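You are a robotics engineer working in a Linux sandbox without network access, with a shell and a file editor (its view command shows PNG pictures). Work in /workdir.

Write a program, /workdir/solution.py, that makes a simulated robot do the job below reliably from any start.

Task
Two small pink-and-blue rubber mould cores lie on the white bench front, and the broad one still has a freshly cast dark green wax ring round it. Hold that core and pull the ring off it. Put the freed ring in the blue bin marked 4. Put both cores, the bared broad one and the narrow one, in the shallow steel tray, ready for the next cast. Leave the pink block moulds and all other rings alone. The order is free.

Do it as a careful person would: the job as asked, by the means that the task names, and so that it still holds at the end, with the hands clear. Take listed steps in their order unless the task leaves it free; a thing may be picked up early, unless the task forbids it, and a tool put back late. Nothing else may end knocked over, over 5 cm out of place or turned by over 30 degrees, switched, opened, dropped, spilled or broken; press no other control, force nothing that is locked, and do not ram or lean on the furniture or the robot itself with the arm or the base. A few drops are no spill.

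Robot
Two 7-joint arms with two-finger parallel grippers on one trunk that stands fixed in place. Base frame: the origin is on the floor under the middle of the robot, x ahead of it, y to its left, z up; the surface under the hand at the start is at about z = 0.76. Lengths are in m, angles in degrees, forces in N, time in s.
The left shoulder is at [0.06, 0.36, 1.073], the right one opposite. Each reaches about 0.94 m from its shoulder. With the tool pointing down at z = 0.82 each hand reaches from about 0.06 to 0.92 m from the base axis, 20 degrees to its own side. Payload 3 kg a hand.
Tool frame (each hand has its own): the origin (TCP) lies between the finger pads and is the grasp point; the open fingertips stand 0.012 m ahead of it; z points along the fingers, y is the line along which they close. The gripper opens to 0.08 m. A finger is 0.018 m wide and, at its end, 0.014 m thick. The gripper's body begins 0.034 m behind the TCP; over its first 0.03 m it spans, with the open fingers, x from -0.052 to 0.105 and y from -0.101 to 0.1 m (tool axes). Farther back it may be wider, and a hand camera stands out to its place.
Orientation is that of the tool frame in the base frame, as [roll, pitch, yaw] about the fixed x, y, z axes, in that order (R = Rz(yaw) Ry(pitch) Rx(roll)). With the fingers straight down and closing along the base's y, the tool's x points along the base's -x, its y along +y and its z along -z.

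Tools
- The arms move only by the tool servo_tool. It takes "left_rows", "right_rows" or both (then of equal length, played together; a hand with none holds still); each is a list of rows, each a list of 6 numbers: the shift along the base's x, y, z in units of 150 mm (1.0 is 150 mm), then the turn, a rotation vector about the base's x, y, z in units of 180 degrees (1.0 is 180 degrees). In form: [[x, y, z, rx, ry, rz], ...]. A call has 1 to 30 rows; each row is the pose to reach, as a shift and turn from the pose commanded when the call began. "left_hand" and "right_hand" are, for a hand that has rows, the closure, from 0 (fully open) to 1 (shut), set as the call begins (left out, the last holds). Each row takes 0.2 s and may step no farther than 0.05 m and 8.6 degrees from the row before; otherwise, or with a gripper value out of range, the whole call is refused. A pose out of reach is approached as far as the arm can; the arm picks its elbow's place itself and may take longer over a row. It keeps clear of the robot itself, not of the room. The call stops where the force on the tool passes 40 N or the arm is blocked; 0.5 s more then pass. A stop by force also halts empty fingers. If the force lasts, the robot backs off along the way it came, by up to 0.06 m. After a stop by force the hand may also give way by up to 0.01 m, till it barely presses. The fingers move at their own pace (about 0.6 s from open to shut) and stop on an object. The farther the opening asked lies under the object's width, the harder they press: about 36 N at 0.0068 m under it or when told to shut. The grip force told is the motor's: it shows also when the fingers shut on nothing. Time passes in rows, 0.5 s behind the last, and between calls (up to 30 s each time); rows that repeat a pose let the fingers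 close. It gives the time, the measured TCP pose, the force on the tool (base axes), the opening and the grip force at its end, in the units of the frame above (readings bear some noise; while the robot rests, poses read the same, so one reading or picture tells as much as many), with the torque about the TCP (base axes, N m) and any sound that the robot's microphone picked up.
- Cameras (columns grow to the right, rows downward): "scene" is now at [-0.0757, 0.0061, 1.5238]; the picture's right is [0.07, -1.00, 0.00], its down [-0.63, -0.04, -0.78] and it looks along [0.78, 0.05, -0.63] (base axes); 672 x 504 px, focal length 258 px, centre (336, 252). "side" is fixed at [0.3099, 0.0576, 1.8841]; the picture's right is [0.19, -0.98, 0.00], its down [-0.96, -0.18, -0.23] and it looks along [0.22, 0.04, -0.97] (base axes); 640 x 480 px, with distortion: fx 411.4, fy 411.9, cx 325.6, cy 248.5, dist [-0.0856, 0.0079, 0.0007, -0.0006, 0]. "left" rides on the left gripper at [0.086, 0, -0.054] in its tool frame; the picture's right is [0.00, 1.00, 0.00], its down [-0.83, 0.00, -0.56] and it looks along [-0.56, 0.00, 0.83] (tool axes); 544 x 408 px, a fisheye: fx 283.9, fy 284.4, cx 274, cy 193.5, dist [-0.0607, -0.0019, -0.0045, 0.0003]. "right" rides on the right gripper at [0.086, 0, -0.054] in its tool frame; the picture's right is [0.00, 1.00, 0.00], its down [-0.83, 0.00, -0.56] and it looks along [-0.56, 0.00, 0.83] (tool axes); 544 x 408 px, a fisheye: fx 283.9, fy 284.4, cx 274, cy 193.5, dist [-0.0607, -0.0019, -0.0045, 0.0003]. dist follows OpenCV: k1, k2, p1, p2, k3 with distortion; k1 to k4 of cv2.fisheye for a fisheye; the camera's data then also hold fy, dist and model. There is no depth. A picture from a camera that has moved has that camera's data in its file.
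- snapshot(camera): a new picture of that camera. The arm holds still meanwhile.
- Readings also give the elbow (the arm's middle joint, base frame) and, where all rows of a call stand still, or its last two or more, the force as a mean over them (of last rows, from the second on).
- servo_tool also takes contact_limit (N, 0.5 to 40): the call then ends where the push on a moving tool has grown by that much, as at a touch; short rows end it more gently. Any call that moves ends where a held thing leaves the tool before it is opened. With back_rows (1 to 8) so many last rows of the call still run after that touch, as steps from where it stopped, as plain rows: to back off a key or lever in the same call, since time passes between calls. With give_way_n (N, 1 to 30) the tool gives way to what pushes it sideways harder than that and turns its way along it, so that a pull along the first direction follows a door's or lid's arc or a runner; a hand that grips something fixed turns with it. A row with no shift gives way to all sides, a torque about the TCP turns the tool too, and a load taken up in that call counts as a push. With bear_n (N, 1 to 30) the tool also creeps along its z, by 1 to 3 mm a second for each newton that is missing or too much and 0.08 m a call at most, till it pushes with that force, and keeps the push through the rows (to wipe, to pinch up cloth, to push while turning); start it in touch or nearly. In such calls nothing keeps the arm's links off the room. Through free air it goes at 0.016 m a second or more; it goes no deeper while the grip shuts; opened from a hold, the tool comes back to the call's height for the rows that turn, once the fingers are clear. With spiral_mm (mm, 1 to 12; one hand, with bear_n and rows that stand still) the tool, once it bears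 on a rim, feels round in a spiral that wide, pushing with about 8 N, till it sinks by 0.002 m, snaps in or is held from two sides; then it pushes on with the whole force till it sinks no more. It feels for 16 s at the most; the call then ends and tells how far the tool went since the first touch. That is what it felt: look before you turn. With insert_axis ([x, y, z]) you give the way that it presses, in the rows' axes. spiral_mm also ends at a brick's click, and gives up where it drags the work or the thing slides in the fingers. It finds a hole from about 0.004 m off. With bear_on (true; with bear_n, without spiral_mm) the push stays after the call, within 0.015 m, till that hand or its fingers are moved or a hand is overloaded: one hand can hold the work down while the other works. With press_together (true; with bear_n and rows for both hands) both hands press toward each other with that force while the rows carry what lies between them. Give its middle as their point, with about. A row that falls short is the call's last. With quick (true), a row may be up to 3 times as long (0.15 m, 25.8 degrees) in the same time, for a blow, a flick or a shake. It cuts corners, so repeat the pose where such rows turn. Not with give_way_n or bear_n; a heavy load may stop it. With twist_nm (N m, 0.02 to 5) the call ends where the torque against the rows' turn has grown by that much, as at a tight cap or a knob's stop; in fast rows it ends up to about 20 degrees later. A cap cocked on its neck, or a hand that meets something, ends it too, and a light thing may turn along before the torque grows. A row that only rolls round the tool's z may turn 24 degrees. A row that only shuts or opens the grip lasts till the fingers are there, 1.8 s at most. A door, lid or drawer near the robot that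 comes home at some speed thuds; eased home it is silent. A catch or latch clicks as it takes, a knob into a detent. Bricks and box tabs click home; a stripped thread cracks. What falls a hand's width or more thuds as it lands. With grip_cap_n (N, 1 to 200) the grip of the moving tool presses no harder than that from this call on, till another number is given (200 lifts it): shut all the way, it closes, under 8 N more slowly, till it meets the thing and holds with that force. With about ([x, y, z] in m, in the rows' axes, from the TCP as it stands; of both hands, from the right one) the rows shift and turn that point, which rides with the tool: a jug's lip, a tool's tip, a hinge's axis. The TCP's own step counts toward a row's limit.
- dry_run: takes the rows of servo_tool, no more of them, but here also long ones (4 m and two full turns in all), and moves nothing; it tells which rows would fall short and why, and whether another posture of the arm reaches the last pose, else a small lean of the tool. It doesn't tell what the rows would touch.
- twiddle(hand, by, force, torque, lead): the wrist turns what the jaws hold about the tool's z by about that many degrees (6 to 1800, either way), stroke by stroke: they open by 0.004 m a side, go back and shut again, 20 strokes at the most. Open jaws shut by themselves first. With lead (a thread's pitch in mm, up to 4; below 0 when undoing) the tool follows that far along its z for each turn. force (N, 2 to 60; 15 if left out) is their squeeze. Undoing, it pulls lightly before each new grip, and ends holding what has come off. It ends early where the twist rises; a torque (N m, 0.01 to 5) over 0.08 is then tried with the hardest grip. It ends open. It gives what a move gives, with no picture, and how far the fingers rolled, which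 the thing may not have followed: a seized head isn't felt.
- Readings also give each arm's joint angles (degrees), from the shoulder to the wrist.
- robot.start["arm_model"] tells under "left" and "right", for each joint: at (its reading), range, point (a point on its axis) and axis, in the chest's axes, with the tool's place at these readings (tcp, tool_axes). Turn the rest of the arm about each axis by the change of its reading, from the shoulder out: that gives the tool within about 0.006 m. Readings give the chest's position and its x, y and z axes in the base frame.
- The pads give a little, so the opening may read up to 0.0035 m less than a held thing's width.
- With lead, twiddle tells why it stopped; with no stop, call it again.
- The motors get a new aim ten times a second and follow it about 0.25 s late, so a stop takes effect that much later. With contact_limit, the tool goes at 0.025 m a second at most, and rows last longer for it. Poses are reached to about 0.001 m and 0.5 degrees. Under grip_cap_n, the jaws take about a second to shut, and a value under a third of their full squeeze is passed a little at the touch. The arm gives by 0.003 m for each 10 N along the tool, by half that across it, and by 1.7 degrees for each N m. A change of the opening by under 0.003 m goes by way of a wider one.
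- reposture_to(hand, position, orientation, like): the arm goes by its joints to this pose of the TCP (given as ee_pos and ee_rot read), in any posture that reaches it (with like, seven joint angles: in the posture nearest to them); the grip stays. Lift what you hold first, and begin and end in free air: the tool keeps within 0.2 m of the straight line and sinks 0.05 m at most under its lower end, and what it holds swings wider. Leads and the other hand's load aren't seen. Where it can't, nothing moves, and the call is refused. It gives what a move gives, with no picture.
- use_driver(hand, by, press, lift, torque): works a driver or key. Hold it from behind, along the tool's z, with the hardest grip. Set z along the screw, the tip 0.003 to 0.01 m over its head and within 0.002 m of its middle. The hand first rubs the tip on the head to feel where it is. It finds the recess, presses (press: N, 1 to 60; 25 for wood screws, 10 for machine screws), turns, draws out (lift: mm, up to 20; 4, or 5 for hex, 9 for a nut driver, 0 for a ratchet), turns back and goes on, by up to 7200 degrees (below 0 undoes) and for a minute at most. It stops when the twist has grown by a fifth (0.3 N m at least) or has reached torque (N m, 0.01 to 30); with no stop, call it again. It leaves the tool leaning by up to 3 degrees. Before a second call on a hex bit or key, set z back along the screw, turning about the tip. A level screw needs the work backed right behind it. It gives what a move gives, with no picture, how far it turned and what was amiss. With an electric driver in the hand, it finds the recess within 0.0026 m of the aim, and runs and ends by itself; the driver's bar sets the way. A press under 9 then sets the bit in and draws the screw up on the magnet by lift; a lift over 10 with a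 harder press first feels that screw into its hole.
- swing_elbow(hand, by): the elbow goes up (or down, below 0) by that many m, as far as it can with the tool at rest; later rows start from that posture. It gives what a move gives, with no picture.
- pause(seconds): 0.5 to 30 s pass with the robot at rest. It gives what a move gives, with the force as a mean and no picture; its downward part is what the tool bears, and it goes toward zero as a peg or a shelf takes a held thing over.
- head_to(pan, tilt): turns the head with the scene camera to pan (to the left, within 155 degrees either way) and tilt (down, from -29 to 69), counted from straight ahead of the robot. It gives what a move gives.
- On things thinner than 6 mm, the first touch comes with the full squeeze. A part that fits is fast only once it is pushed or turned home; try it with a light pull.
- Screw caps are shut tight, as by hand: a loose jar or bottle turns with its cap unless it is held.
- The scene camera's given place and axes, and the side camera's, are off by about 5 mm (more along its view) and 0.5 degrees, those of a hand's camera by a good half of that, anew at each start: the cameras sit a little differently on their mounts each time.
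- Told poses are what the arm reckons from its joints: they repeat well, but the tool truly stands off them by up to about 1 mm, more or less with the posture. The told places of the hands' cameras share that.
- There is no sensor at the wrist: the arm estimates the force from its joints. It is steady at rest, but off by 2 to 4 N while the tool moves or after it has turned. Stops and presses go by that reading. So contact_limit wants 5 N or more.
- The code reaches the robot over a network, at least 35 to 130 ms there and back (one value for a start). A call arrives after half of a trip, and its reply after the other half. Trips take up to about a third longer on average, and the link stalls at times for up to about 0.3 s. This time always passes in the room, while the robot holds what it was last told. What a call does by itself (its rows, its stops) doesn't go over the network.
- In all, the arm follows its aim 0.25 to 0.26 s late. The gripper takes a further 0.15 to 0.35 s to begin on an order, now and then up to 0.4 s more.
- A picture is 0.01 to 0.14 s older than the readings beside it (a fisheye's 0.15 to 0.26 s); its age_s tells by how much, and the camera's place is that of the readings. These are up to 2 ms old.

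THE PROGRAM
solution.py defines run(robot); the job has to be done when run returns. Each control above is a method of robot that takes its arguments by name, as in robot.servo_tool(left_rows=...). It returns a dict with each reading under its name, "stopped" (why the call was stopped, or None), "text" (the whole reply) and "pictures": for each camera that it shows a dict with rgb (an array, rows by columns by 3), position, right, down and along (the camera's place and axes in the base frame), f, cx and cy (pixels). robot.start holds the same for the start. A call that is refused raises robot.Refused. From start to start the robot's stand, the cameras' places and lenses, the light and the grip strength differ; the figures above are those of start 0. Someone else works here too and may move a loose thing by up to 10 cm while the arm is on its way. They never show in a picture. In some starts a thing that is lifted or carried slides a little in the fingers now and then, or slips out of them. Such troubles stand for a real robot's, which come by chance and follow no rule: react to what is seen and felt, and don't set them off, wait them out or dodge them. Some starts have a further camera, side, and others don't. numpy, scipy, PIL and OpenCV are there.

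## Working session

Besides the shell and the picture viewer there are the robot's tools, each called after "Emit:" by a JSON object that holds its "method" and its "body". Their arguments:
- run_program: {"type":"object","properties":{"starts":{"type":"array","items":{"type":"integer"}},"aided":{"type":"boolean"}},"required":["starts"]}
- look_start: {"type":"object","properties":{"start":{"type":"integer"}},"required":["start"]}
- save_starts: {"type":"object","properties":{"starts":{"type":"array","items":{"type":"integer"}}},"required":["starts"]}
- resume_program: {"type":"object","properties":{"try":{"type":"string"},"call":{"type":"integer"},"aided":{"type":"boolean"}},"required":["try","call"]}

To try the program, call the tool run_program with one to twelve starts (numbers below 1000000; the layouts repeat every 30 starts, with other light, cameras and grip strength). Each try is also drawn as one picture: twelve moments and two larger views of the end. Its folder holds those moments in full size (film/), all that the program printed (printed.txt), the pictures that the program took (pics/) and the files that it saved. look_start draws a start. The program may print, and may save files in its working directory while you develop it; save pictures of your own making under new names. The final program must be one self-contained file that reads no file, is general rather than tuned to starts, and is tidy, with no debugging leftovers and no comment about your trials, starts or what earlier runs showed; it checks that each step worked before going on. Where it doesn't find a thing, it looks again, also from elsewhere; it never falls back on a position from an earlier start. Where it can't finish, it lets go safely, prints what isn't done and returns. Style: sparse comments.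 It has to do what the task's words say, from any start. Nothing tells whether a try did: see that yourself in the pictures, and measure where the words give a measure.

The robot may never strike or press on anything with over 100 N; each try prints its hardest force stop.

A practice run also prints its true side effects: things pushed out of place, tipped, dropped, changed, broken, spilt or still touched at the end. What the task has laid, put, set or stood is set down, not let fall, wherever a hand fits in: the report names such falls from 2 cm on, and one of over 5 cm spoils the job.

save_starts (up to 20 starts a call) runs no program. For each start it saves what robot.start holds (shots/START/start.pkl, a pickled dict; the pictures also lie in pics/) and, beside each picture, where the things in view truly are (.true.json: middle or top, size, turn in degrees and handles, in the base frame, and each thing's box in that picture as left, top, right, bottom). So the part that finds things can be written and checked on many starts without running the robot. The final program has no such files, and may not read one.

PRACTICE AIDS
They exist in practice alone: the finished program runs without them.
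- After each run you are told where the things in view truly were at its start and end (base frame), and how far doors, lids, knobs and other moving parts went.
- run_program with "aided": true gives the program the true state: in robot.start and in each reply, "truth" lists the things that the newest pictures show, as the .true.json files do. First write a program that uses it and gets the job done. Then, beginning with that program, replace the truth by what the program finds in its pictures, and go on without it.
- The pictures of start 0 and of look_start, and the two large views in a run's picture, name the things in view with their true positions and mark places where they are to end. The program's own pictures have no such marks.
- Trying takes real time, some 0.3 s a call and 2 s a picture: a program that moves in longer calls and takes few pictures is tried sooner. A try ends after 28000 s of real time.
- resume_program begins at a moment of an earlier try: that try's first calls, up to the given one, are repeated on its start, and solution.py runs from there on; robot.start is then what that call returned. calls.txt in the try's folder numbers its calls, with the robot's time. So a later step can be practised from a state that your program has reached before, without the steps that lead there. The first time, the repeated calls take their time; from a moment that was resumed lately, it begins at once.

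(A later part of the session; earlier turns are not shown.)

```bash
cd /workdir; ls; cat build.sh; wc src/*.py; cat src/g_job.py
```

```text
aug.py
build.sh
dev.py
e1.py
e2.py
e3.py
e4.py
e5.py
e6.py
e7.py
ed.py
f1.py
fault.py
geo.py
lib0.py
mont.py
pics
pm.py
runs
s1.py
scr.py
shots
sm.py
sol_old.py
solution.py
src
start0
t1.py
t2.py
t3.py
t_bc.py
t_bin.py
t_cal.py
t_col.py
t_fit.py
t_lab.py
t_pl.py
t_th.py
t_wax.py
tl.py
tv.py
v
#!/bin/bash
cd /workdir
if [ "$1" = final ]; then cat src/*.py | grep -v '# dev$' > solution.py; else cat src/*.py $1 dev.py > solution.py; fi
python3 -c "import ast;ast.parse(open('solution.py').read())"; wc -l solution.py
  182   806  6820 src/a_base.py
   24   149  1192 src/b_colour.py
  211  1442 10381 src/c_things.py
  190  1333  9477 src/d_places.py
  134   697  5994 src/e_arms.py
  108   861  6078 src/f_plans.py
  489  2664 25122 src/g_job.py
 1338  7952 65064 total
# ---------------------------------------------------------------- the job

CARRY_Z = BENCH_Z + 0.125
LOOKOUTS = [np.array([x, y, BENCH_Z]) for x in (0.45, 0.33, 0.57) for y in (-0.05, 0.17, -0.25, 0.37)]
CREEP = 0.9 * MM
TRIES = 7


class Job:
    def __init__(self, robot):
        self.arms = Arms(robot)
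        self.held = dict.fromkeys(SIDE)
        self.todo = ["narrow", "cast"]
        self.setbacks = dict.fromkeys(NAMES, 0)
        self.last_seen = dict.fromkeys(NAMES, LOOKOUTS[0])
        self.tray = self.bin = self.contents = None
        self.active = "right"

    # -------- moving about

    def park(self, hand):
        home = np.array([0.33, 0.48 * SIDE[hand], 1.1])
        position, axes = self.arms.pose(hand)
        if np.linalg.norm(position - home) < 0.02:
            return
        raised = at_height(position, max(position[2], CARRY_Z))
        try:
            self.arms.move(hand, (raised, axes), (home, DOWN))
        except Trouble:
            self.arms.unwind(hand, home)
        if self.arms.wound_up(hand):
            self.arms.unwind(hand, home)

    def make_way_for(self, hand):
        """Park the other hand, unless it waits with the bared core."""
        other = self.held[OTHER[hand]]
        if other is None or other.kind != "broad":
            self.park(OTHER[hand])
        self.active = hand

    def travel(self, hand, position, axes, **options):
        """Go to a pose by way of the carrying height."""
        self.make_way_for(hand)
        here, upright = self.arms.pose(hand)
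        level = CARRY_Z if self.held[hand] else BENCH_Z + 0.09
        over = [(at_height(p, level), a) for p, a in ((here, upright), (position, axes)) if p[2] < level - 2 * MM]
        try:
            self.arms.move(hand, *over, (position, axes), **options)
        except Trouble:
            if self.arms.wound_up(hand):
                self.park(hand)
            raise
        self.check_holds()

    def look_from(self, hand, position, axes):
        opening = None if self.held[hand] else WIDE_OPEN
        self.travel(hand, within_reach(hand, position, axes), axes, opening=opening)
        view = self.arms.look(hand)
        self.check_holds()
        return view

    def look_down(self, hand, point, offset):
        position = at_height(point, max(point[2], BENCH_Z)) + offset
        if self.bin is not None:
            position[0] = min(position[0], self.bin.foot[0] - 0.18)
        return self.look_from(hand, position, DOWN)

    def hand_for(self, point):
        return self.active if SIDE[self.active] * point[1] > -0.2 else OTHER[self.active]

    def check_holds(self):
        for hand, thing in self.held.items():
            if thing is not None and self.arms.width(hand) < EMPTY:
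                self.held[hand] = None
                self.last_seen[thing.kind] = at_height(self.arms.pose(hand)[0], BENCH_Z)
                raise Trouble(f"the {NAMES[thing.kind]} slipped out of the {hand} hand")

    def refit_held(self, hand, views, kinds=None):
        """Look how the held thing now sits in the fingers."""
        position, axes = self.arms.pose(hand)
        known = self.held[hand].out_of(position, axes)
        fingers = self.arms.fingers("left") + self.arms.fingers("right")
        patches = [Patch(view, known.position, among=fingers) for view in views]
        fits = []
        for kind in kinds or [known.kind]:
            seat = known.axes @ RING_SEAT * ((kind == "ring") - (known.kind == "ring"))
            guess = Thing(kind, known.position + seat - position, known.axes)
            swung = [guess.out_of(position, turn(axes[:, 1], angle)) for angle in range(-40, 41, 10)]
            # One view tells little of the depth, so the known pose then counts for more.
            fits.append(fit(swung[4], patches, PINCHED / (4 if len(views) == 1 else 1), (position, axes)))
            if fits[-1].match < (0.72 if len(views) == 1 else 0.8):
                fits += [fit(start, patches, 2 * PINCHED, (position, axes))
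                         for start in (swung[4], best_of(swung, patches, 2.5)[0])]
        thing = best_of(fits, patches)[0]
        note('held', hand, tell(thing), '| in hand', tell(thing.into(position, axes)), [round(f.match, 2) for f in fits])  # dev
        if thing.match > 0.6:
            self.held[hand] = thing.into(position, axes)
        return thing

    # -------- finding things

    def survey(self):
        tilted, views = turn(Y, 10) @ DOWN, []
        for hand in ("left", "right"):
            pictures = []
            for y in (0.19, 0.04):
                self.travel(hand, np.array([0.42, y * SIDE[hand], BENCH_Z + 0.15]), tilted, opening=WIDE_OPEN)
                pictures.append(self.arms.picture(hand))
            self.arms.mounts[hand] = camera_mount(pictures)
            note('mount', hand, self.arms.mounts[hand], *[camera_mount([p]) for p in pictures])  # dev
            views += [View(picture, tilted @ self.arms.mounts[hand]) for picture in pictures]
        for view in views:
            found = find_tray(view, view.origin + 0.1 * X, 0.16)
            if found is not None and found.score > 0.72:
                self.tray = found
                break
        self.find_bin("right")

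    def find_bin(self, hand):
        forward = turn(Y, -25) @ DOWN
        for x, y in itertools.product((0.5, 0.55), (-0.02, 0.1, -0.12, 0.24)):
            first = self.look_from(hand, np.array([x, y, 1.06]), forward)
            for rough in labels_with(4, first):
                bearing = turn(Z, heading(rough - first.origin))
                views, found = [first], None
                for aside in (0.06, -0.04):
                    view = self.look_from(hand, at_height(rough + bearing @ (-0.31, aside, 0), 1.05), bearing @ forward)
                    views.append(view)
                    for label in labels_with(4, view):
                        if apart(label, rough) < 0.08:
                            found = fit_bin(views, label)
                            note('bin', found.foot, heading(found.axes[:, 0]), found.score)  # dev
                if found is not None and found.score > 0.4:
                    views.append(self.look_into(hand, found))
                    found = refit_bin(views, found)
                    note('bin', found.foot, heading(found.axes[:, 0]), found.score, refit_bin(views[-1:], found).score)  # dev
                    if found.score > 0.45:
                        self.bin, self.contents = found, bin_contents(views[-1], found)
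                        return
        raise NotFound("bin 4 was not found")

    def look_into(self, hand, found):
        return self.look_from(hand, found.at([-0.06, 0.04 * SIDE[hand], 0.2]), found.axes @ turn(Y, -20) @ DOWN)

    def find_tray(self, hand):
        """Look at the tray from straight above it; gives that view."""
        known = [] if self.tray is None else [self.tray.foot]
        for place in known + sorted(LOOKOUTS, key=lambda p: apart(p, LOOKOUTS[1])):
            if SIDE[hand] * place[1] < -0.36:
                continue
            for _ in range(3):
                view = self.look_down(hand, place, (0.01, 0, 0.14))
                found = find_tray(view, place, 0.16)
                if found is None or found.score < 0.6:
                    break
                if apart(found.foot, place) < 0.04 and found.score > 0.74:
                    self.tray = found
                    return view
                place = found.foot
        raise NotFound("the tray was not found")

    def inspect(self, hand, point, kind):
        """The things that lie at a point, and the two close views that show them."""
        views, lines = [], []
        for aside in (0.04, -0.04):
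            view = self.look_down(hand, at_height(point, BENCH_Z), (0.025, aside, 0.09))
            near = min(sightings(view, kind), key=lambda p: apart(p, point), default=None)
            views.append(view)
            if near is not None and apart(near, point) < 0.035:
                lines.append((view, near))
        if not lines:
            return [], views
        point, leeway = lines[0][1], LYING
        if len(lines) == 2:
            point, leeway = crossing([(v.origin, unit(p - v.origin)) for v, p in lines])[0], LYING_ANYWHERE
        things = things_at([view for view, _ in lines], point, ["ring"] if kind == "ring" else CORES, leeway)
        note('inspect', len(lines), point, *map(tell, things))  # dev
        return things, views

    def search(self, kind):
        """Find a loose thing, first where it was last seen; gives it with the close views."""
        last, checked, met = self.last_seen[kind], [], set()
        # A ring that lies far off is one of the others.
        radius = 0.35 if kind == "ring" else 1.0
        for place in [last] + sorted((p for p in LOOKOUTS if apart(p, last) < radius), key=partial(apart, last)):
            view = self.look_down(self.hand_for(place), at_height(place, BENCH_Z), (-0.02, 0, 0.125))
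            for point in sorted(sightings(view, kind), key=partial(apart, last)):
                if apart(point, place) > 0.2 or apart(point, last) > radius or any(apart(point, p) < 0.02 for p in checked):
                    continue
                glance = identify([view], point, ["ring"] if kind == "ring" else CORES, LYING)
                note('glance', tell(glance))  # dev
                alone = glance.match > 0.9 and apart(glance.position, point) < 7 * MM
                if glance.match < 0.3 or alone and (glance.kind == "narrow") != (kind == "narrow"):
                    continue
                checked.append(point)
                things, views = self.inspect(self.hand_for(point), point, kind)
                for thing in things:
                    self.last_seen[thing.kind] = thing.position
                    met.add(thing.kind)
                    if thing.kind == kind:
                        return thing, views
        if kind == "cast" and "broad" in met or kind == "broad" and "cast" in met and "ring" in self.todo:
            self.plan(ring_is_off=kind == "cast")
        raise NotFound(f"the {NAMES[kind]} was not found")

    def floor_under(self, thing):
        if self.tray is not None and self.tray.margin(thing.position, TRAY_HALF) > 0:
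            level = BENCH_Z + TRAY_FLOOR
        else:
            level = BENCH_Z
        return level if abs(thing.bottom() - level) < 4 * MM else thing.bottom()

    def obstacles(self, views, around):
        groups = [mould_points(views, around)]
        for core in sightings(views[-1], "broad"):
            if apart(core, around) > 0.02:
                groups.append(core + np.array(list(itertools.product((-8, 8), (-8, 8), (0, 5)))) * MM)
        if self.tray is not None:
            rim = [(x, y) for t in np.linspace(-1, 1, 25) for s in (-1, 1) for x, y in ((s, t), (t, s))]
            groups.append(self.tray.at([(*(p * TRAY_HALF), TRAY_RIM) for p in np.array(rim)]))
        if self.bin is not None:
            walls = self.bin.at(bin_walls())
            groups.append(walls + (around[1] - self.bin.foot[1]) * Y)
        return np.vstack(groups)

    # -------- the steps

    def fetch(self, kind):
        if kind == "cast" and self.bin is None:
            self.find_bin(self.active)
        if kind == "ring" and apart(self.last_seen[kind], self.bin.foot) < 0.16 and self.ring_in_bin(self.active):
            return
        thing, views = self.search(kind)
        floor, obstacles = self.floor_under(thing), self.obstacles(views, thing.position)
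        thing = fit(replace(thing, position=thing.position + (floor - thing.bottom()) * Z),
                    [Patch(view, thing.position) for view in views], LYING)
        if toppled(thing):
            self.tip_over(self.active, thing, obstacles)
            raise Trouble(f"the {NAMES[kind]} stood upright and was laid flat")
        for hand, position, axes, opening in grasps(thing, floor, obstacles, self.active)[:16]:
            self.make_way_for(hand)
            if self.arms.reaches(hand, (at_height(position, CARRY_Z), axes), (position, axes)):
                break
        else:
            raise Trouble(f"the {NAMES[kind]} is out of reach")
        self.travel(hand, position - 0.075 * axes[:, 2], axes, opening=opening)
        for back in (0.022, 0.002):
            again = fit(thing, [Patch(self.arms.look(hand), thing.position, among=self.arms.fingers(hand))], LYING)
            note('again', tell(again))  # dev
            if again.match < 0.7 or apart(again.position, thing.position) > 5 * MM or (again.axes * thing.axes).sum() < 2.95:
                raise Trouble(f"the {NAMES[kind]} is no longer where it was")
            position, thing = position + at_height(again.position - thing.position, 0), again
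            if self.arms.feel(hand, position - back * axes[:, 2]) and self.arms.pose(hand)[0][2] > position[2] + 5 * MM:
                raise Trouble(f"the hand met something beside the {NAMES[kind]}")
        # A ring is so flat that the fingertips have to feel for what it lies on.
        if self.arms.feel(hand, position - 6 * MM * Z * (kind == "ring"), CREEP):
            self.arms.shift(hand, 0.7 * MM * Z)
        self.arms.grip(hand, 0)
        held = thing.into(*self.arms.pose(hand))
        self.held[hand] = replace(held, position=held.position * (1, 0, 1))
        self.check_holds()
        self.arms.shift(hand, -0.03 * axes[:, 2], step=0.01)
        self.check_holds()
        if self.refit_held(hand, [self.arms.look(hand)]).match < 0.4:
            self.set_down(hand, position, axes, floor)
            raise Trouble(f"the {NAMES[kind]} was badly gripped")

    def tip_over(self, hand, thing, obstacles):
        """Nudge the top of an upright thing sideways with the shut fingers."""
        points = thing.points()
        top = points[points[:, 2].argmax()]
        position = at_height(top, top[2] + 3 * MM)
        across = unit(at_height(thing.axes[:, 0 if thing.kind == "ring" else 2], 0))
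        axes = turn(Z, wrap(heading(across) - 90, 180)) @ DOWN
        push = max((across, -across), key=lambda way: clearance(obstacles, position - 0.032 * way, axes, 0))
        self.travel(hand, position - 0.032 * push + 0.02 * Z, axes, opening=0)
        if not self.arms.feel(hand, position - 0.032 * push):
            self.arms.feel(hand, position + 0.015 * push)

    def set_down(self, hand, position, axes, floor):
        """Lower the held thing till it rests on a level, let go and rise."""
        self.travel(hand, at_height(position, floor + 0.06), axes)
        self.refit_held(hand, [self.arms.look(hand)])
        self.check_holds()
        thing = self.held[hand].out_of(np.zeros(3), axes)
        height = floor + max(-thing.bottom(), tip_drop(axes))
        if not self.arms.feel(hand, at_height(position, height + 7 * MM)):
            self.arms.feel(hand, at_height(position, max(height - 3 * MM, floor + tip_drop(axes) + MM)), CREEP)
        self.check_holds()
        if self.arms.pose(hand)[0][2] > height + 9 * MM:
            raise Trouble(f"the {NAMES[thing.kind]} met something on the way down")
        self.let_go(hand)
        self.arms.shift(hand, 0.04 * Z, step=0.015)

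    def let_go(self, hand):
        thing, self.held[hand] = self.held[hand].out_of(*self.arms.pose(hand)), None
        self.last_seen[thing.kind] = thing.position
        self.arms.grip(hand, self.arms.width(hand) + RELEASE)

    def pull_ring(self, holder):
        if fit_to_pull(holder, self.held[holder]):
            self.present(holder)
            try:
                if self.take_sprue(holder):
                    self.draw_off(holder)
            finally:
                self.part_hands(holder)
        if "cast" in self.todo:
            for hand in filter(self.held.get, SIDE):
                self.lay_in_tray(hand)
            raise Trouble("the ring is not off yet; the core needs a new grip")

    def present(self, holder):
        """Hold the core level over the bench, its sprue slanting up toward the other hand."""
        side, (position, axes) = SIDE[holder], self.arms.pose(holder)
        meeting = np.clip(position + (0.02, 0.04 * side, 1), (0.4, -0.14, 0), (0.5, 0.14, BENCH_Z + 0.15))
        length = DOWN @ self.held[holder].axes[:, 0]
        pitch = np.degrees(np.arcsin(length[2])) * np.sign(length[0])
        self.travel(holder, at_height(position, meeting[2]), axes)
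        self.travel(holder, meeting, turn(X, -57 * side) @ turn(Y, np.clip(pitch, -12, 12)) @ DOWN)

    def take_sprue(self, holder):
        """Bring the other hand to the sprue's knob, aiming anew on the way, and pinch it."""
        puller = OTHER[holder]
        cast = self.held[holder].out_of(*self.arms.pose(holder))
        position, axes = sprue_grasp(cast, self.arms.pose(holder)[1])
        self.arms.move(puller, (position - 0.15 * axes[:, 2], axes), opening=30 * MM)
        for back in (0.06, 0.025, 0, 0, 0):
            self.arms.move(puller, (position - back * axes[:, 2], axes), step=0.01 + back / 3)
            cast = self.refit_held(holder, [self.arms.look(holder), self.arms.look(puller)])
            self.check_holds()
            if cast.match < 0.65 or not fit_to_pull(holder, self.held[holder]):
                break
            aimed, (position, axes) = position, sprue_grasp(cast, self.arms.pose(holder)[1])
            if back == 0 and np.linalg.norm(position - aimed) < 2.5 * MM:
                self.arms.move(puller, (position, axes))
                self.arms.grip(puller, 0)
                return 1.5 * MM < self.arms.width(puller) < 8 * MM
        return False

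    def draw_off(self, holder):
        """Draw the pinched ring over the core's blue end and see what each hand then holds."""
        puller = OTHER[holder]
        cast = self.held[holder].out_of(*self.arms.pose(holder))
        position, axes = self.arms.pose(puller)
        ring = Thing("ring", cast.at(RING_SEAT), cast.axes).into(position, axes)
        clear = position + 0.024 * cast.axes[:, 0]
        for goal, step in ((clear, 3 * MM), (clear - 0.04 * axes[:, 2], 0.02)):
            attempt(self.arms.move, puller, (goal, axes), step=step)
        view = self.arms.look(puller)
        self.last_seen.update(dict.fromkeys(("ring", "broad", "cast"), at_height(cast.position, BENCH_Z)))
        if self.arms.width(puller) > EMPTY:
            self.held[puller] = ring
        if self.arms.width(holder) < EMPTY:
            self.held[holder] = None
        if all(self.held.values()):
            self.held[holder] = replace(self.held[holder], kind="broad")
            self.refit_held(puller, [view])
        elif self.held[puller]:
            self.refit_held(puller, [view], ["ring", "cast"])
        elif self.held[holder]:
            self.refit_held(holder, [view], ["broad", "cast"])
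        if any(thing and thing.kind != "cast" for thing in self.held.values()):
            self.plan(ring_is_off=True)

    def part_hands(self, holder):
        puller = OTHER[holder]
        if not self.held[puller]:
            self.arms.grip(puller, 30 * MM)
            attempt(self.arms.shift, puller, -0.05 * self.arms.pose(puller)[1][:, 2])
        attempt(self.arms.shift, holder, 0.06 * SIDE[holder] * Y)
        self.arms.unwind(puller, at_height(self.arms.pose(puller)[0] + 0.03 * SIDE[puller] * Y, BENCH_Z + 0.2))

    def bin_ring(self, hand):
        view = self.look_from(hand, self.bin.at([-0.17, 0, 0.115]), self.bin.axes @ turn(Y, -30) @ DOWN)
        again = refit_bin([view], self.bin)
        note('bin again', again.foot, heading(again.axes[:, 0]), again.score)  # dev
        if again.score < 0.3 or apart(again.foot, self.bin.foot) > 8 * MM:
            self.find_bin(hand)
            raise Trouble("bin 4 was no longer where it had been")
        self.refit_held(hand, [view])
        for position, axes, nudge in bin_places(self.bin, self.held[hand], self.arms.width(hand), self.contents):
            above = position + 0.04 * Z
            before = above - 0.07 * self.bin.axes[:, 0]
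            if self.arms.reaches(hand, (before, axes), (above, axes), (position, axes)):
                break
        else:
            raise Trouble("bin 4 is out of reach")
        self.arms.move(hand, (before + 0.01 * Z, axes), step=0.02)
        try:
            if not (self.arms.feel(hand, above) or self.arms.feel(hand, position + 6 * MM * Z)):
                self.arms.feel(hand, position - 2 * MM * Z, CREEP)
            if np.linalg.norm(self.arms.pose(hand)[0] - position) > 0.015:
                self.check_holds()
                raise Trouble("the hand met something in the bin")
            self.let_go(hand)
            self.arms.feel(hand, self.arms.pose(hand)[0] + nudge)
        finally:
            here = self.arms.pose(hand)[0]
            self.arms.move(hand, (at_height(here, above[2]), axes), (before + 0.02 * Z, axes), step=0.015)
        if not self.ring_in_bin(hand):
            raise Trouble("the ring does not show in the bin")

    def ring_in_bin(self, hand):
        now = bin_contents(self.look_into(hand, self.bin), self.bin)
        new = [p for p in now if not len(self.contents) or np.linalg.norm(self.contents - p, axis=1).min() > 5 * MM]
        note('new wax', len(new), len(now), len(self.contents), np.mean(new, 0) if new else '')  # dev
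        self.arms.move(hand, (self.bin.at([-0.22, 0, 0.17]), DOWN))
        if len(new) >= 12:
            self.todo.remove("ring")
        return "ring" not in self.todo

    def lay_in_tray(self, hand):
        view = self.find_tray(hand)
        taken = [p for p in sightings(view, "broad") if self.tray.margin(p, TRAY_HALF) > 0]
        width, obstacles = self.arms.width(hand), self.obstacles([view], self.tray.foot)
        for position, axes in tray_places(self.tray, hand, self.held[hand], width, taken, obstacles)[:12]:
            if self.arms.reaches(hand, (position, axes)):
                return self.set_down(hand, position, axes, BENCH_Z + TRAY_FLOOR)
        raise Trouble("the tray is out of reach")

    def tray_core(self, hand):
        kind = self.held[hand].kind
        self.lay_in_tray(hand)
        self.todo.remove(kind)
        self.check_tray(hand)

    def check_tray(self, hand):
        view = self.find_tray(hand)
        cores = [identify([view], p, CORES[1:], LYING) for p in sightings(view, "broad", BENCH_Z + TRAY_FLOOR)
                 if self.tray.margin(p, TRAY_HALF) > 0]
        note('in tray', *[tell(core) for core in cores])  # dev
        inside = [c.kind for c in cores if c.match > 0.6 and self.tray.margin(c.points(), TRAY_HALF) > 0]
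        laid = [kind for kind in CORES[1:] if kind not in self.todo and (kind == "narrow" or "cast" not in self.todo)]
        if len(inside) < len(laid):
            self.todo += [kind for kind in laid if kind not in inside]
            raise Trouble("a core does not show in the tray")

    # -------- the order of work

    def plan(self, ring_is_off):
        self.todo = (["ring", "broad"] if ring_is_off else ["cast"]) + [kind for kind in self.todo if kind == "narrow"]

    def next_step(self):
        """The kind to work on and the call that does so; what is held comes first."""
        steps = {"ring": self.bin_ring, "broad": self.tray_core, "narrow": self.tray_core, "cast": self.pull_ring}
        in_hand = {thing.kind: hand for hand, thing in self.held.items() if thing}
        for kind, step in steps.items():
            if kind in in_hand and self.setbacks[kind] < TRIES:
                return kind, partial(step, in_hand[kind])
        for kind in reversed(steps):
            if kind in in_hand:
                return kind, partial(self.give_up, in_hand[kind])
        for kind in self.todo:
            if self.setbacks[kind] < TRIES:
                return kind, partial(self.fetch, kind)
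        return None, None

    def give_up(self, hand):
        """Lay a thing that cannot be put away on the bench, where the broad core was taken from."""
        if self.setbacks[self.held[hand].kind] < TRIES + 3:
            self.set_down(hand, self.last_seen["cast"], DOWN, BENCH_Z)
        else:
            self.arms.feel(hand, at_height(self.arms.pose(hand)[0], BENCH_Z + TIP + 2 * MM))
            self.let_go(hand)

    def work(self):
        attempt(self.survey)
        for _ in range(8 * TRIES):
            kind, step = self.next_step()
            if step is None:
                return
            note('STEP', kind, step.func.__name__, *step.args)  # dev
            try:
                self.check_holds()
                step()
            except Trouble as trouble:
                print(f"Setback: {trouble}.")
                self.setbacks[kind] += trouble.weight


def run(robot):
    job = Job(robot)
    job.work()
    for hand in SIDE:
        attempt(job.park, hand)
    left = {"cast": "the ring is still on the broad core, and neither is put away", "ring": "the ring is not in bin 4",
            "broad": "the broad core is not in the tray", "narrow": "the narrow core is not in the tray"}
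    print("Not done: " + "; ".join(left[kind] for kind in job.todo) + "." if job.todo else "Done.")
```

```bash
cd /workdir; cat src/e_arms.py src/f_plans.py
```

```text
# ---------------------------------------------------------------- the arms

WIDE_OPEN, EMPTY = 80 * MM, 1.2 * MM
TIP, PAD_HALF = 12 * MM, 9 * MM
ELBOW_UP = [5, 10, 20, 135, 0, 40, 25]


def clearance(points, position, axes, opening):
    """The least distance from points to a hand at that pose; below 0 where one is inside it."""
    if not len(points):
        return 1.0
    gap = opening / MM / 2
    low, high = np.array([[(-10, gap, -12), (10, gap + 14, 12)], [(-12, gap, -34), (12, gap + 38, -12)],
                          [(-30, -101, -150), (30, 101, -34)], [(-52, -30, -100), (105, 30, -34)]]).swapaxes(0, 1) * MM
    local = (points - position) @ axes
    local[:, 1] = np.abs(local[:, 1])
    out = np.maximum(low - local[:, None], local[:, None] - high)
    return float((np.linalg.norm(np.maximum(out, 0), axis=2) + np.minimum(out.max(2), 0)).min())


def tip_drop(axes):
    """How far the fingertips reach below the TCP."""
    return -TIP * axes[2, 2] + PAD_HALF * abs(axes[2, 0])


def shoulder(hand):
    return np.array([0.06, 0.36 * SIDE[hand], 1.073])


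def wrist_strain(hand, position, yaw):
    """The cost of pointing down with that yaw; it rises steeply toward the ends of the wrist's range."""
    return 3 * ((SIDE[hand] * (yaw - heading(position - shoulder(hand))) + 10) / 100) ** 4


def within_reach(hand, position, axes):
    """The nearest position on that level at which the arm is neither stretched out nor folded up."""
    wrist = position - 0.207 * axes[:, 2] - shoulder(hand)
    span = np.linalg.norm(wrist)
    return position + unit(at_height(wrist, 0)) * (np.clip(span, 0.36, 0.785) - span)


class Arms:
    def __init__(self, robot):
        self.robot, self.readings = robot, robot.start
        self.mounts = {hand: np.zeros(3) for hand in SIDE}

    def pose(self, hand):
        axes = Rotation.from_euler("xyz", self.readings[hand + "_ee_rot"], degrees=True).as_matrix()
        return np.array(self.readings[hand + "_ee_pos"], float), axes

    def width(self, hand):
        return self.readings[hand + "_gripper_width"]

    def fingers(self, hand):
        """The fingertips as pieces that hide what lies behind them."""
        position, axes = self.pose(hand)
        gap = self.width(hand) / MM / 2
        box = np.array(list(itertools.product((-10, 10), (gap, gap + 13), (-12, 8)))) * MM
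        return [(PLAIN, position + box * (1, side, 1) @ axes.T) for side in (-1, 1)]

    def picture(self, hand):
        self.readings = self.robot.pause(seconds=0.5)
        return self.robot.snapshot(camera=hand)["pictures"][hand]

    def look(self, hand):
        return View(self.picture(hand), self.pose(hand)[1] @ self.mounts[hand])

    def course(self, hand, stops, step):
        """Poses a row apart; turns are counted from straight down, so that the wrist never winds round."""
        marks = [np.append(p, Rotation.from_matrix(axes @ DOWN.T).as_rotvec()) for p, axes in [self.pose(hand), *stops]]
        poses = []
        for a, b in zip(marks, marks[1:]):
            count = int(max(np.linalg.norm((b - a)[:3]) / step, np.linalg.norm((b - a)[3:]) / np.radians(8))) + 1
            poses += [(m[:3], Rotation.from_rotvec(m[3:]).as_matrix() @ DOWN) for m in np.linspace(a, b, count + 1)[1:]]
        return poses + poses[-1:]

    def rows(self, hand, poses):
        position, axes = self.pose(hand)
        return [np.append((p - position) / 0.15, Rotation.from_matrix(a @ axes.T).as_rotvec() / np.pi).tolist()
                for p, a in poses]

    def reaches(self, hand, *stops):
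        poses = self.course(hand, stops, 0.04)
        rows = self.rows(hand, poses[::-(len(poses) // 20 + 1)][::-1])
        try:
            return "fall short" not in self.robot.dry_run(**{hand + "_rows": rows})["text"]
        except self.robot.Refused:
            return False

    def wound_up(self, hand):
        return bool((np.abs(self.readings[hand + "_joint angles"])[[0, 2, 4]] > (35, 25, 25)).any())

    def unwind(self, hand, position):
        """Go by the joints to a position, pointing down, with the elbow up."""
        try:
            self.readings = self.robot.reposture_to(hand=hand, position=position.tolist(),
                                                    orientation=[180, 0, 180], like=ELBOW_UP)
        except self.robot.Refused as refusal:
            note('refused', refusal)  # dev
            self.move(hand, (position, DOWN))

    def servo(self, hand, rows, opening=None, **options):
        if opening is not None:
            options[hand + "_hand"] = float(np.clip(1 - opening / WIDE_OPEN, 0, 1))
        try:
            self.readings = self.robot.servo_tool(**{hand + "_rows": rows}, **options)
        except self.robot.Refused as refusal:
            raise Trouble(f"a move of the {hand} arm was refused: {refusal}") from refusal
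        return self.readings["stopped"]

    def move(self, hand, *stops, step=0.04, **options):
        poses = self.course(hand, stops, step)
        for first in range(0, len(poses), 30):
            stopped = self.servo(hand, self.rows(hand, poses[first:first + 30]), **options)
            if stopped:
                raise Trouble(f"the {hand} arm stopped: {stopped}")
        position, axes = self.pose(hand)
        if np.linalg.norm(position - poses[-1][0]) > 6 * MM or np.abs(axes - poses[-1][1]).max() > 0.06:
            raise Trouble(f"the {hand} arm fell short")

    def feel(self, hand, position, step=3 * MM):
        """Go straight toward a position; True where a touch ends the move."""
        poses = self.course(hand, [(position, self.pose(hand)[1])], step)
        return any(self.servo(hand, self.rows(hand, poses[first:first + 30]), contact_limit=6)
                   for first in range(0, len(poses), 30))

    def shift(self, hand, by, **options):
        position, axes = self.pose(hand)
        self.move(hand, (position + by, axes), **options)

    def grip(self, hand, opening):
        self.servo(hand, [[0.0] * 6], opening)


# ---------------------------------------------------------------- plans

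WAIST = {"cast": -10 * MM * X, "broad": -3 * MM * X, "narrow": -4 * MM * X}
KNOB = RING_SEAT + 42 * MM * Y
RELEASE = 9 * MM


def crowding(gap, wanted=10 * MM):
    """The cost of having less room than wanted."""
    return max(wanted - gap, 0) / (2 * MM)


def toppled(thing):
    """Whether a core stands on its end, or the sprue points up where the hand would come."""
    on_end = thing.kind != "ring" and abs(thing.axes[2, 0]) > 0.7
    return on_end or thing.kind in ("cast", "ring") and thing.axes[2, 1] > 0.7


def fit_to_pull(hand, held):
    """Whether a hand has the core across its sides, with the sprue toward the other hand."""
    return abs(held.axes[0, 0]) > 0.75 and SIDE[hand] * held.axes[1, 1] < -0.9


def grasps(thing, floor, obstacles, ready):
    """Ways to take a lying thing, as (hand, position, axes, opening), the best first."""
    if thing.kind == "ring":
        length, pinches = thing.axes[:, 1], [(askew, thing.position, 40 * MM) for askew in (0, -35, 35)]
    else:
        length, pinches = thing.axes[:, 0], [(0, thing.at(WAIST[thing.kind]), 33 * MM), (90, thing.position, 46 * MM)]
    plans = []
    for hand, (askew, point, opening), about, lean in itertools.product(SIDE, pinches, (0, 180), (0, -15, 15, 30)):
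        yaw = wrap(heading(length) + askew + about)
        axes = turn(Z, yaw) @ turn(Y, lean) @ DOWN
        height = floor + tip_drop(axes) + 1.6 * MM
        position = point + axes[:, 2] * (height - point[2]) / axes[2, 2]
        cost = abs(lean) / 12 + abs(askew) / 30 + wrist_strain(hand, position, yaw) + (hand != ready)
        cost += 8 * (thing.kind == "cast" and not fit_to_pull(hand, thing.into(position, axes)))
        cost += crowding(clearance(obstacles, position, axes, opening)) ** 2 / 2
        cost += 50 * apart(position, within_reach(hand, position, axes))
        plans.append((cost, hand, position, axes, opening))
    plans.sort(key=lambda plan: plan[0])
    note('grasps', [(round(p[0], 1), p[1], p[4]) for p in plans[:4]], clearance(obstacles, *plans[0][2:]))  # dev
    return [plan[1:] for plan in plans]


def sprue_grasp(cast, holder_axes):
    """The pose that pinches the sprue's knob along the core's axis, leaning away from the holding hand."""
    sprue = cast.axes[:, 1]
    outward = cast.axes[:, 2] * np.sign(cast.axes[:, 2] @ holder_axes[:, 2])
    z = -np.cos(np.radians(33)) * sprue - np.sin(np.radians(33)) * outward
    return cast.at(KNOB), frame(z, np.cross(z, outward))


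def tray_places(tray, hand, held, width, taken, obstacles):
    """Poses over the tray's floor for a hand that holds a core, the best first."""
    plans = []
    for x, y, yaw in itertools.product(range(-20, 21, 10), range(-36, 37, 12), (0, -45, 45, -90, 90)):
        axes = tray.axes @ turn(Z, yaw) @ DOWN
        position = tray.at([x * MM, y * MM, TRAY_FLOOR + TIP])
        core = held.out_of(position, axes)
        cost = abs(x + 5) / 20 + abs(abs(y) - 26) / 12 + abs(yaw) / 45 + y / 200
        cost += wrist_strain(hand, position, heading(-axes[:, 0])) / 2
        if core.kind == "cast":
            regrip = at_height(core.at(WAIST["cast"]), position[2]), turn(Z, wrap(heading(core.axes[:, 0]), 180)) @ DOWN
            cost += 6 * (1 - abs(core.axes[1, 1])) + 2 * crowding(clearance(obstacles, *regrip, 33 * MM), 14 * MM)
        cost += crowding(clearance(obstacles, position, axes, width + RELEASE + 4 * MM))
        cost += crowding(tray.margin(core.points(), TRAY_HALF), 15 * MM)
        for other in taken:
            cost += crowding(min(apart(other, p) for p in core.points()), 36 * MM)
            cost += crowding(clearance(other[None], position, axes, width + RELEASE), 22 * MM)
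        plans.append((cost, position, axes))
    return [plan[1:] for plan in sorted(plans, key=lambda plan: plan[0])]


def bin_places(found, held, width, contents):
    """Ways to stand the held ring on a free part of the bin's floor, as (position, axes, nudge), the best first.

    The nudge is the sideways move that then lays a ring standing on its signet flat.
    """
    walls, plans = bin_walls(), []
    for pitch, roll in itertools.product((25, 35, 45, 55), (-28, 0, 28)):
        axes = turn((-0.78, 0, 0.63), roll) @ turn(Y, -pitch) @ DOWN
        ring = held.out_of(np.zeros(3), axes)
        points = ring.points()
        low, high = sorted((ring.at(-13 * MM * Y), ring.at(40 * MM * Y)), key=lambda end: end[2])
        nudge = np.sign(roll) * (46 - 0.6 * abs(roll)) * MM * Y * (ring.axes[2, 1] > 0.6)
        lying = np.linspace(low, low + 53 * MM * unit(at_height(high - low + nudge, 0)), 5)
        options = []
        for x, y, fall in itertools.product(range(-80, -29, 5), range(-30, 31, 6), (0, 6, 12, 20, 30)):
            position = np.array([x, y, fall]) * MM + (BIN_FLOOR - points[:, 2].min()) * Z
            cost = 5 * abs(ring.axes[2, 1]) + 30 * max(0.3 - abs(ring.axes[2, 0]), 0) + fall / 2
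            cost += 3 * crowding((BIN_INSIDE - np.abs(position + points)[:, :2]).min(), 9 * MM)
            cost += 0.4 * crowding((BIN_INSIDE - np.abs(position + lying)[:, :2]).min(), 10 * MM)
            if len(contents):
                gaps = np.linalg.norm((position + lying[:, None] - contents)[..., :2], axis=2).min(1)
                cost += crowding(gaps[0], 17 * MM) + 0.3 * crowding(gaps[1], 14 * MM)
            options.append((cost, position))
        best = (np.inf, None)
        for cost, position in sorted(options, key=lambda option: option[0]):
            if cost >= best[0]:
                break
            room = min(clearance(walls, p, axes, width + RELEASE) for p in (position, position + nudge))
            best = min(best, (cost + 6 * crowding(room, 7 * MM), position), key=lambda option: option[0])
        plans.append((best[0], found.at(best[1]), found.axes @ axes, found.axes @ nudge))
        if best[0] < 9: note('   bin place', pitch, roll, round(best[0], 1), best[1], high - low, nudge)  # dev
    return [plan[1:] for plan in sorted(plans, key=lambda plan: plan[0])]
```

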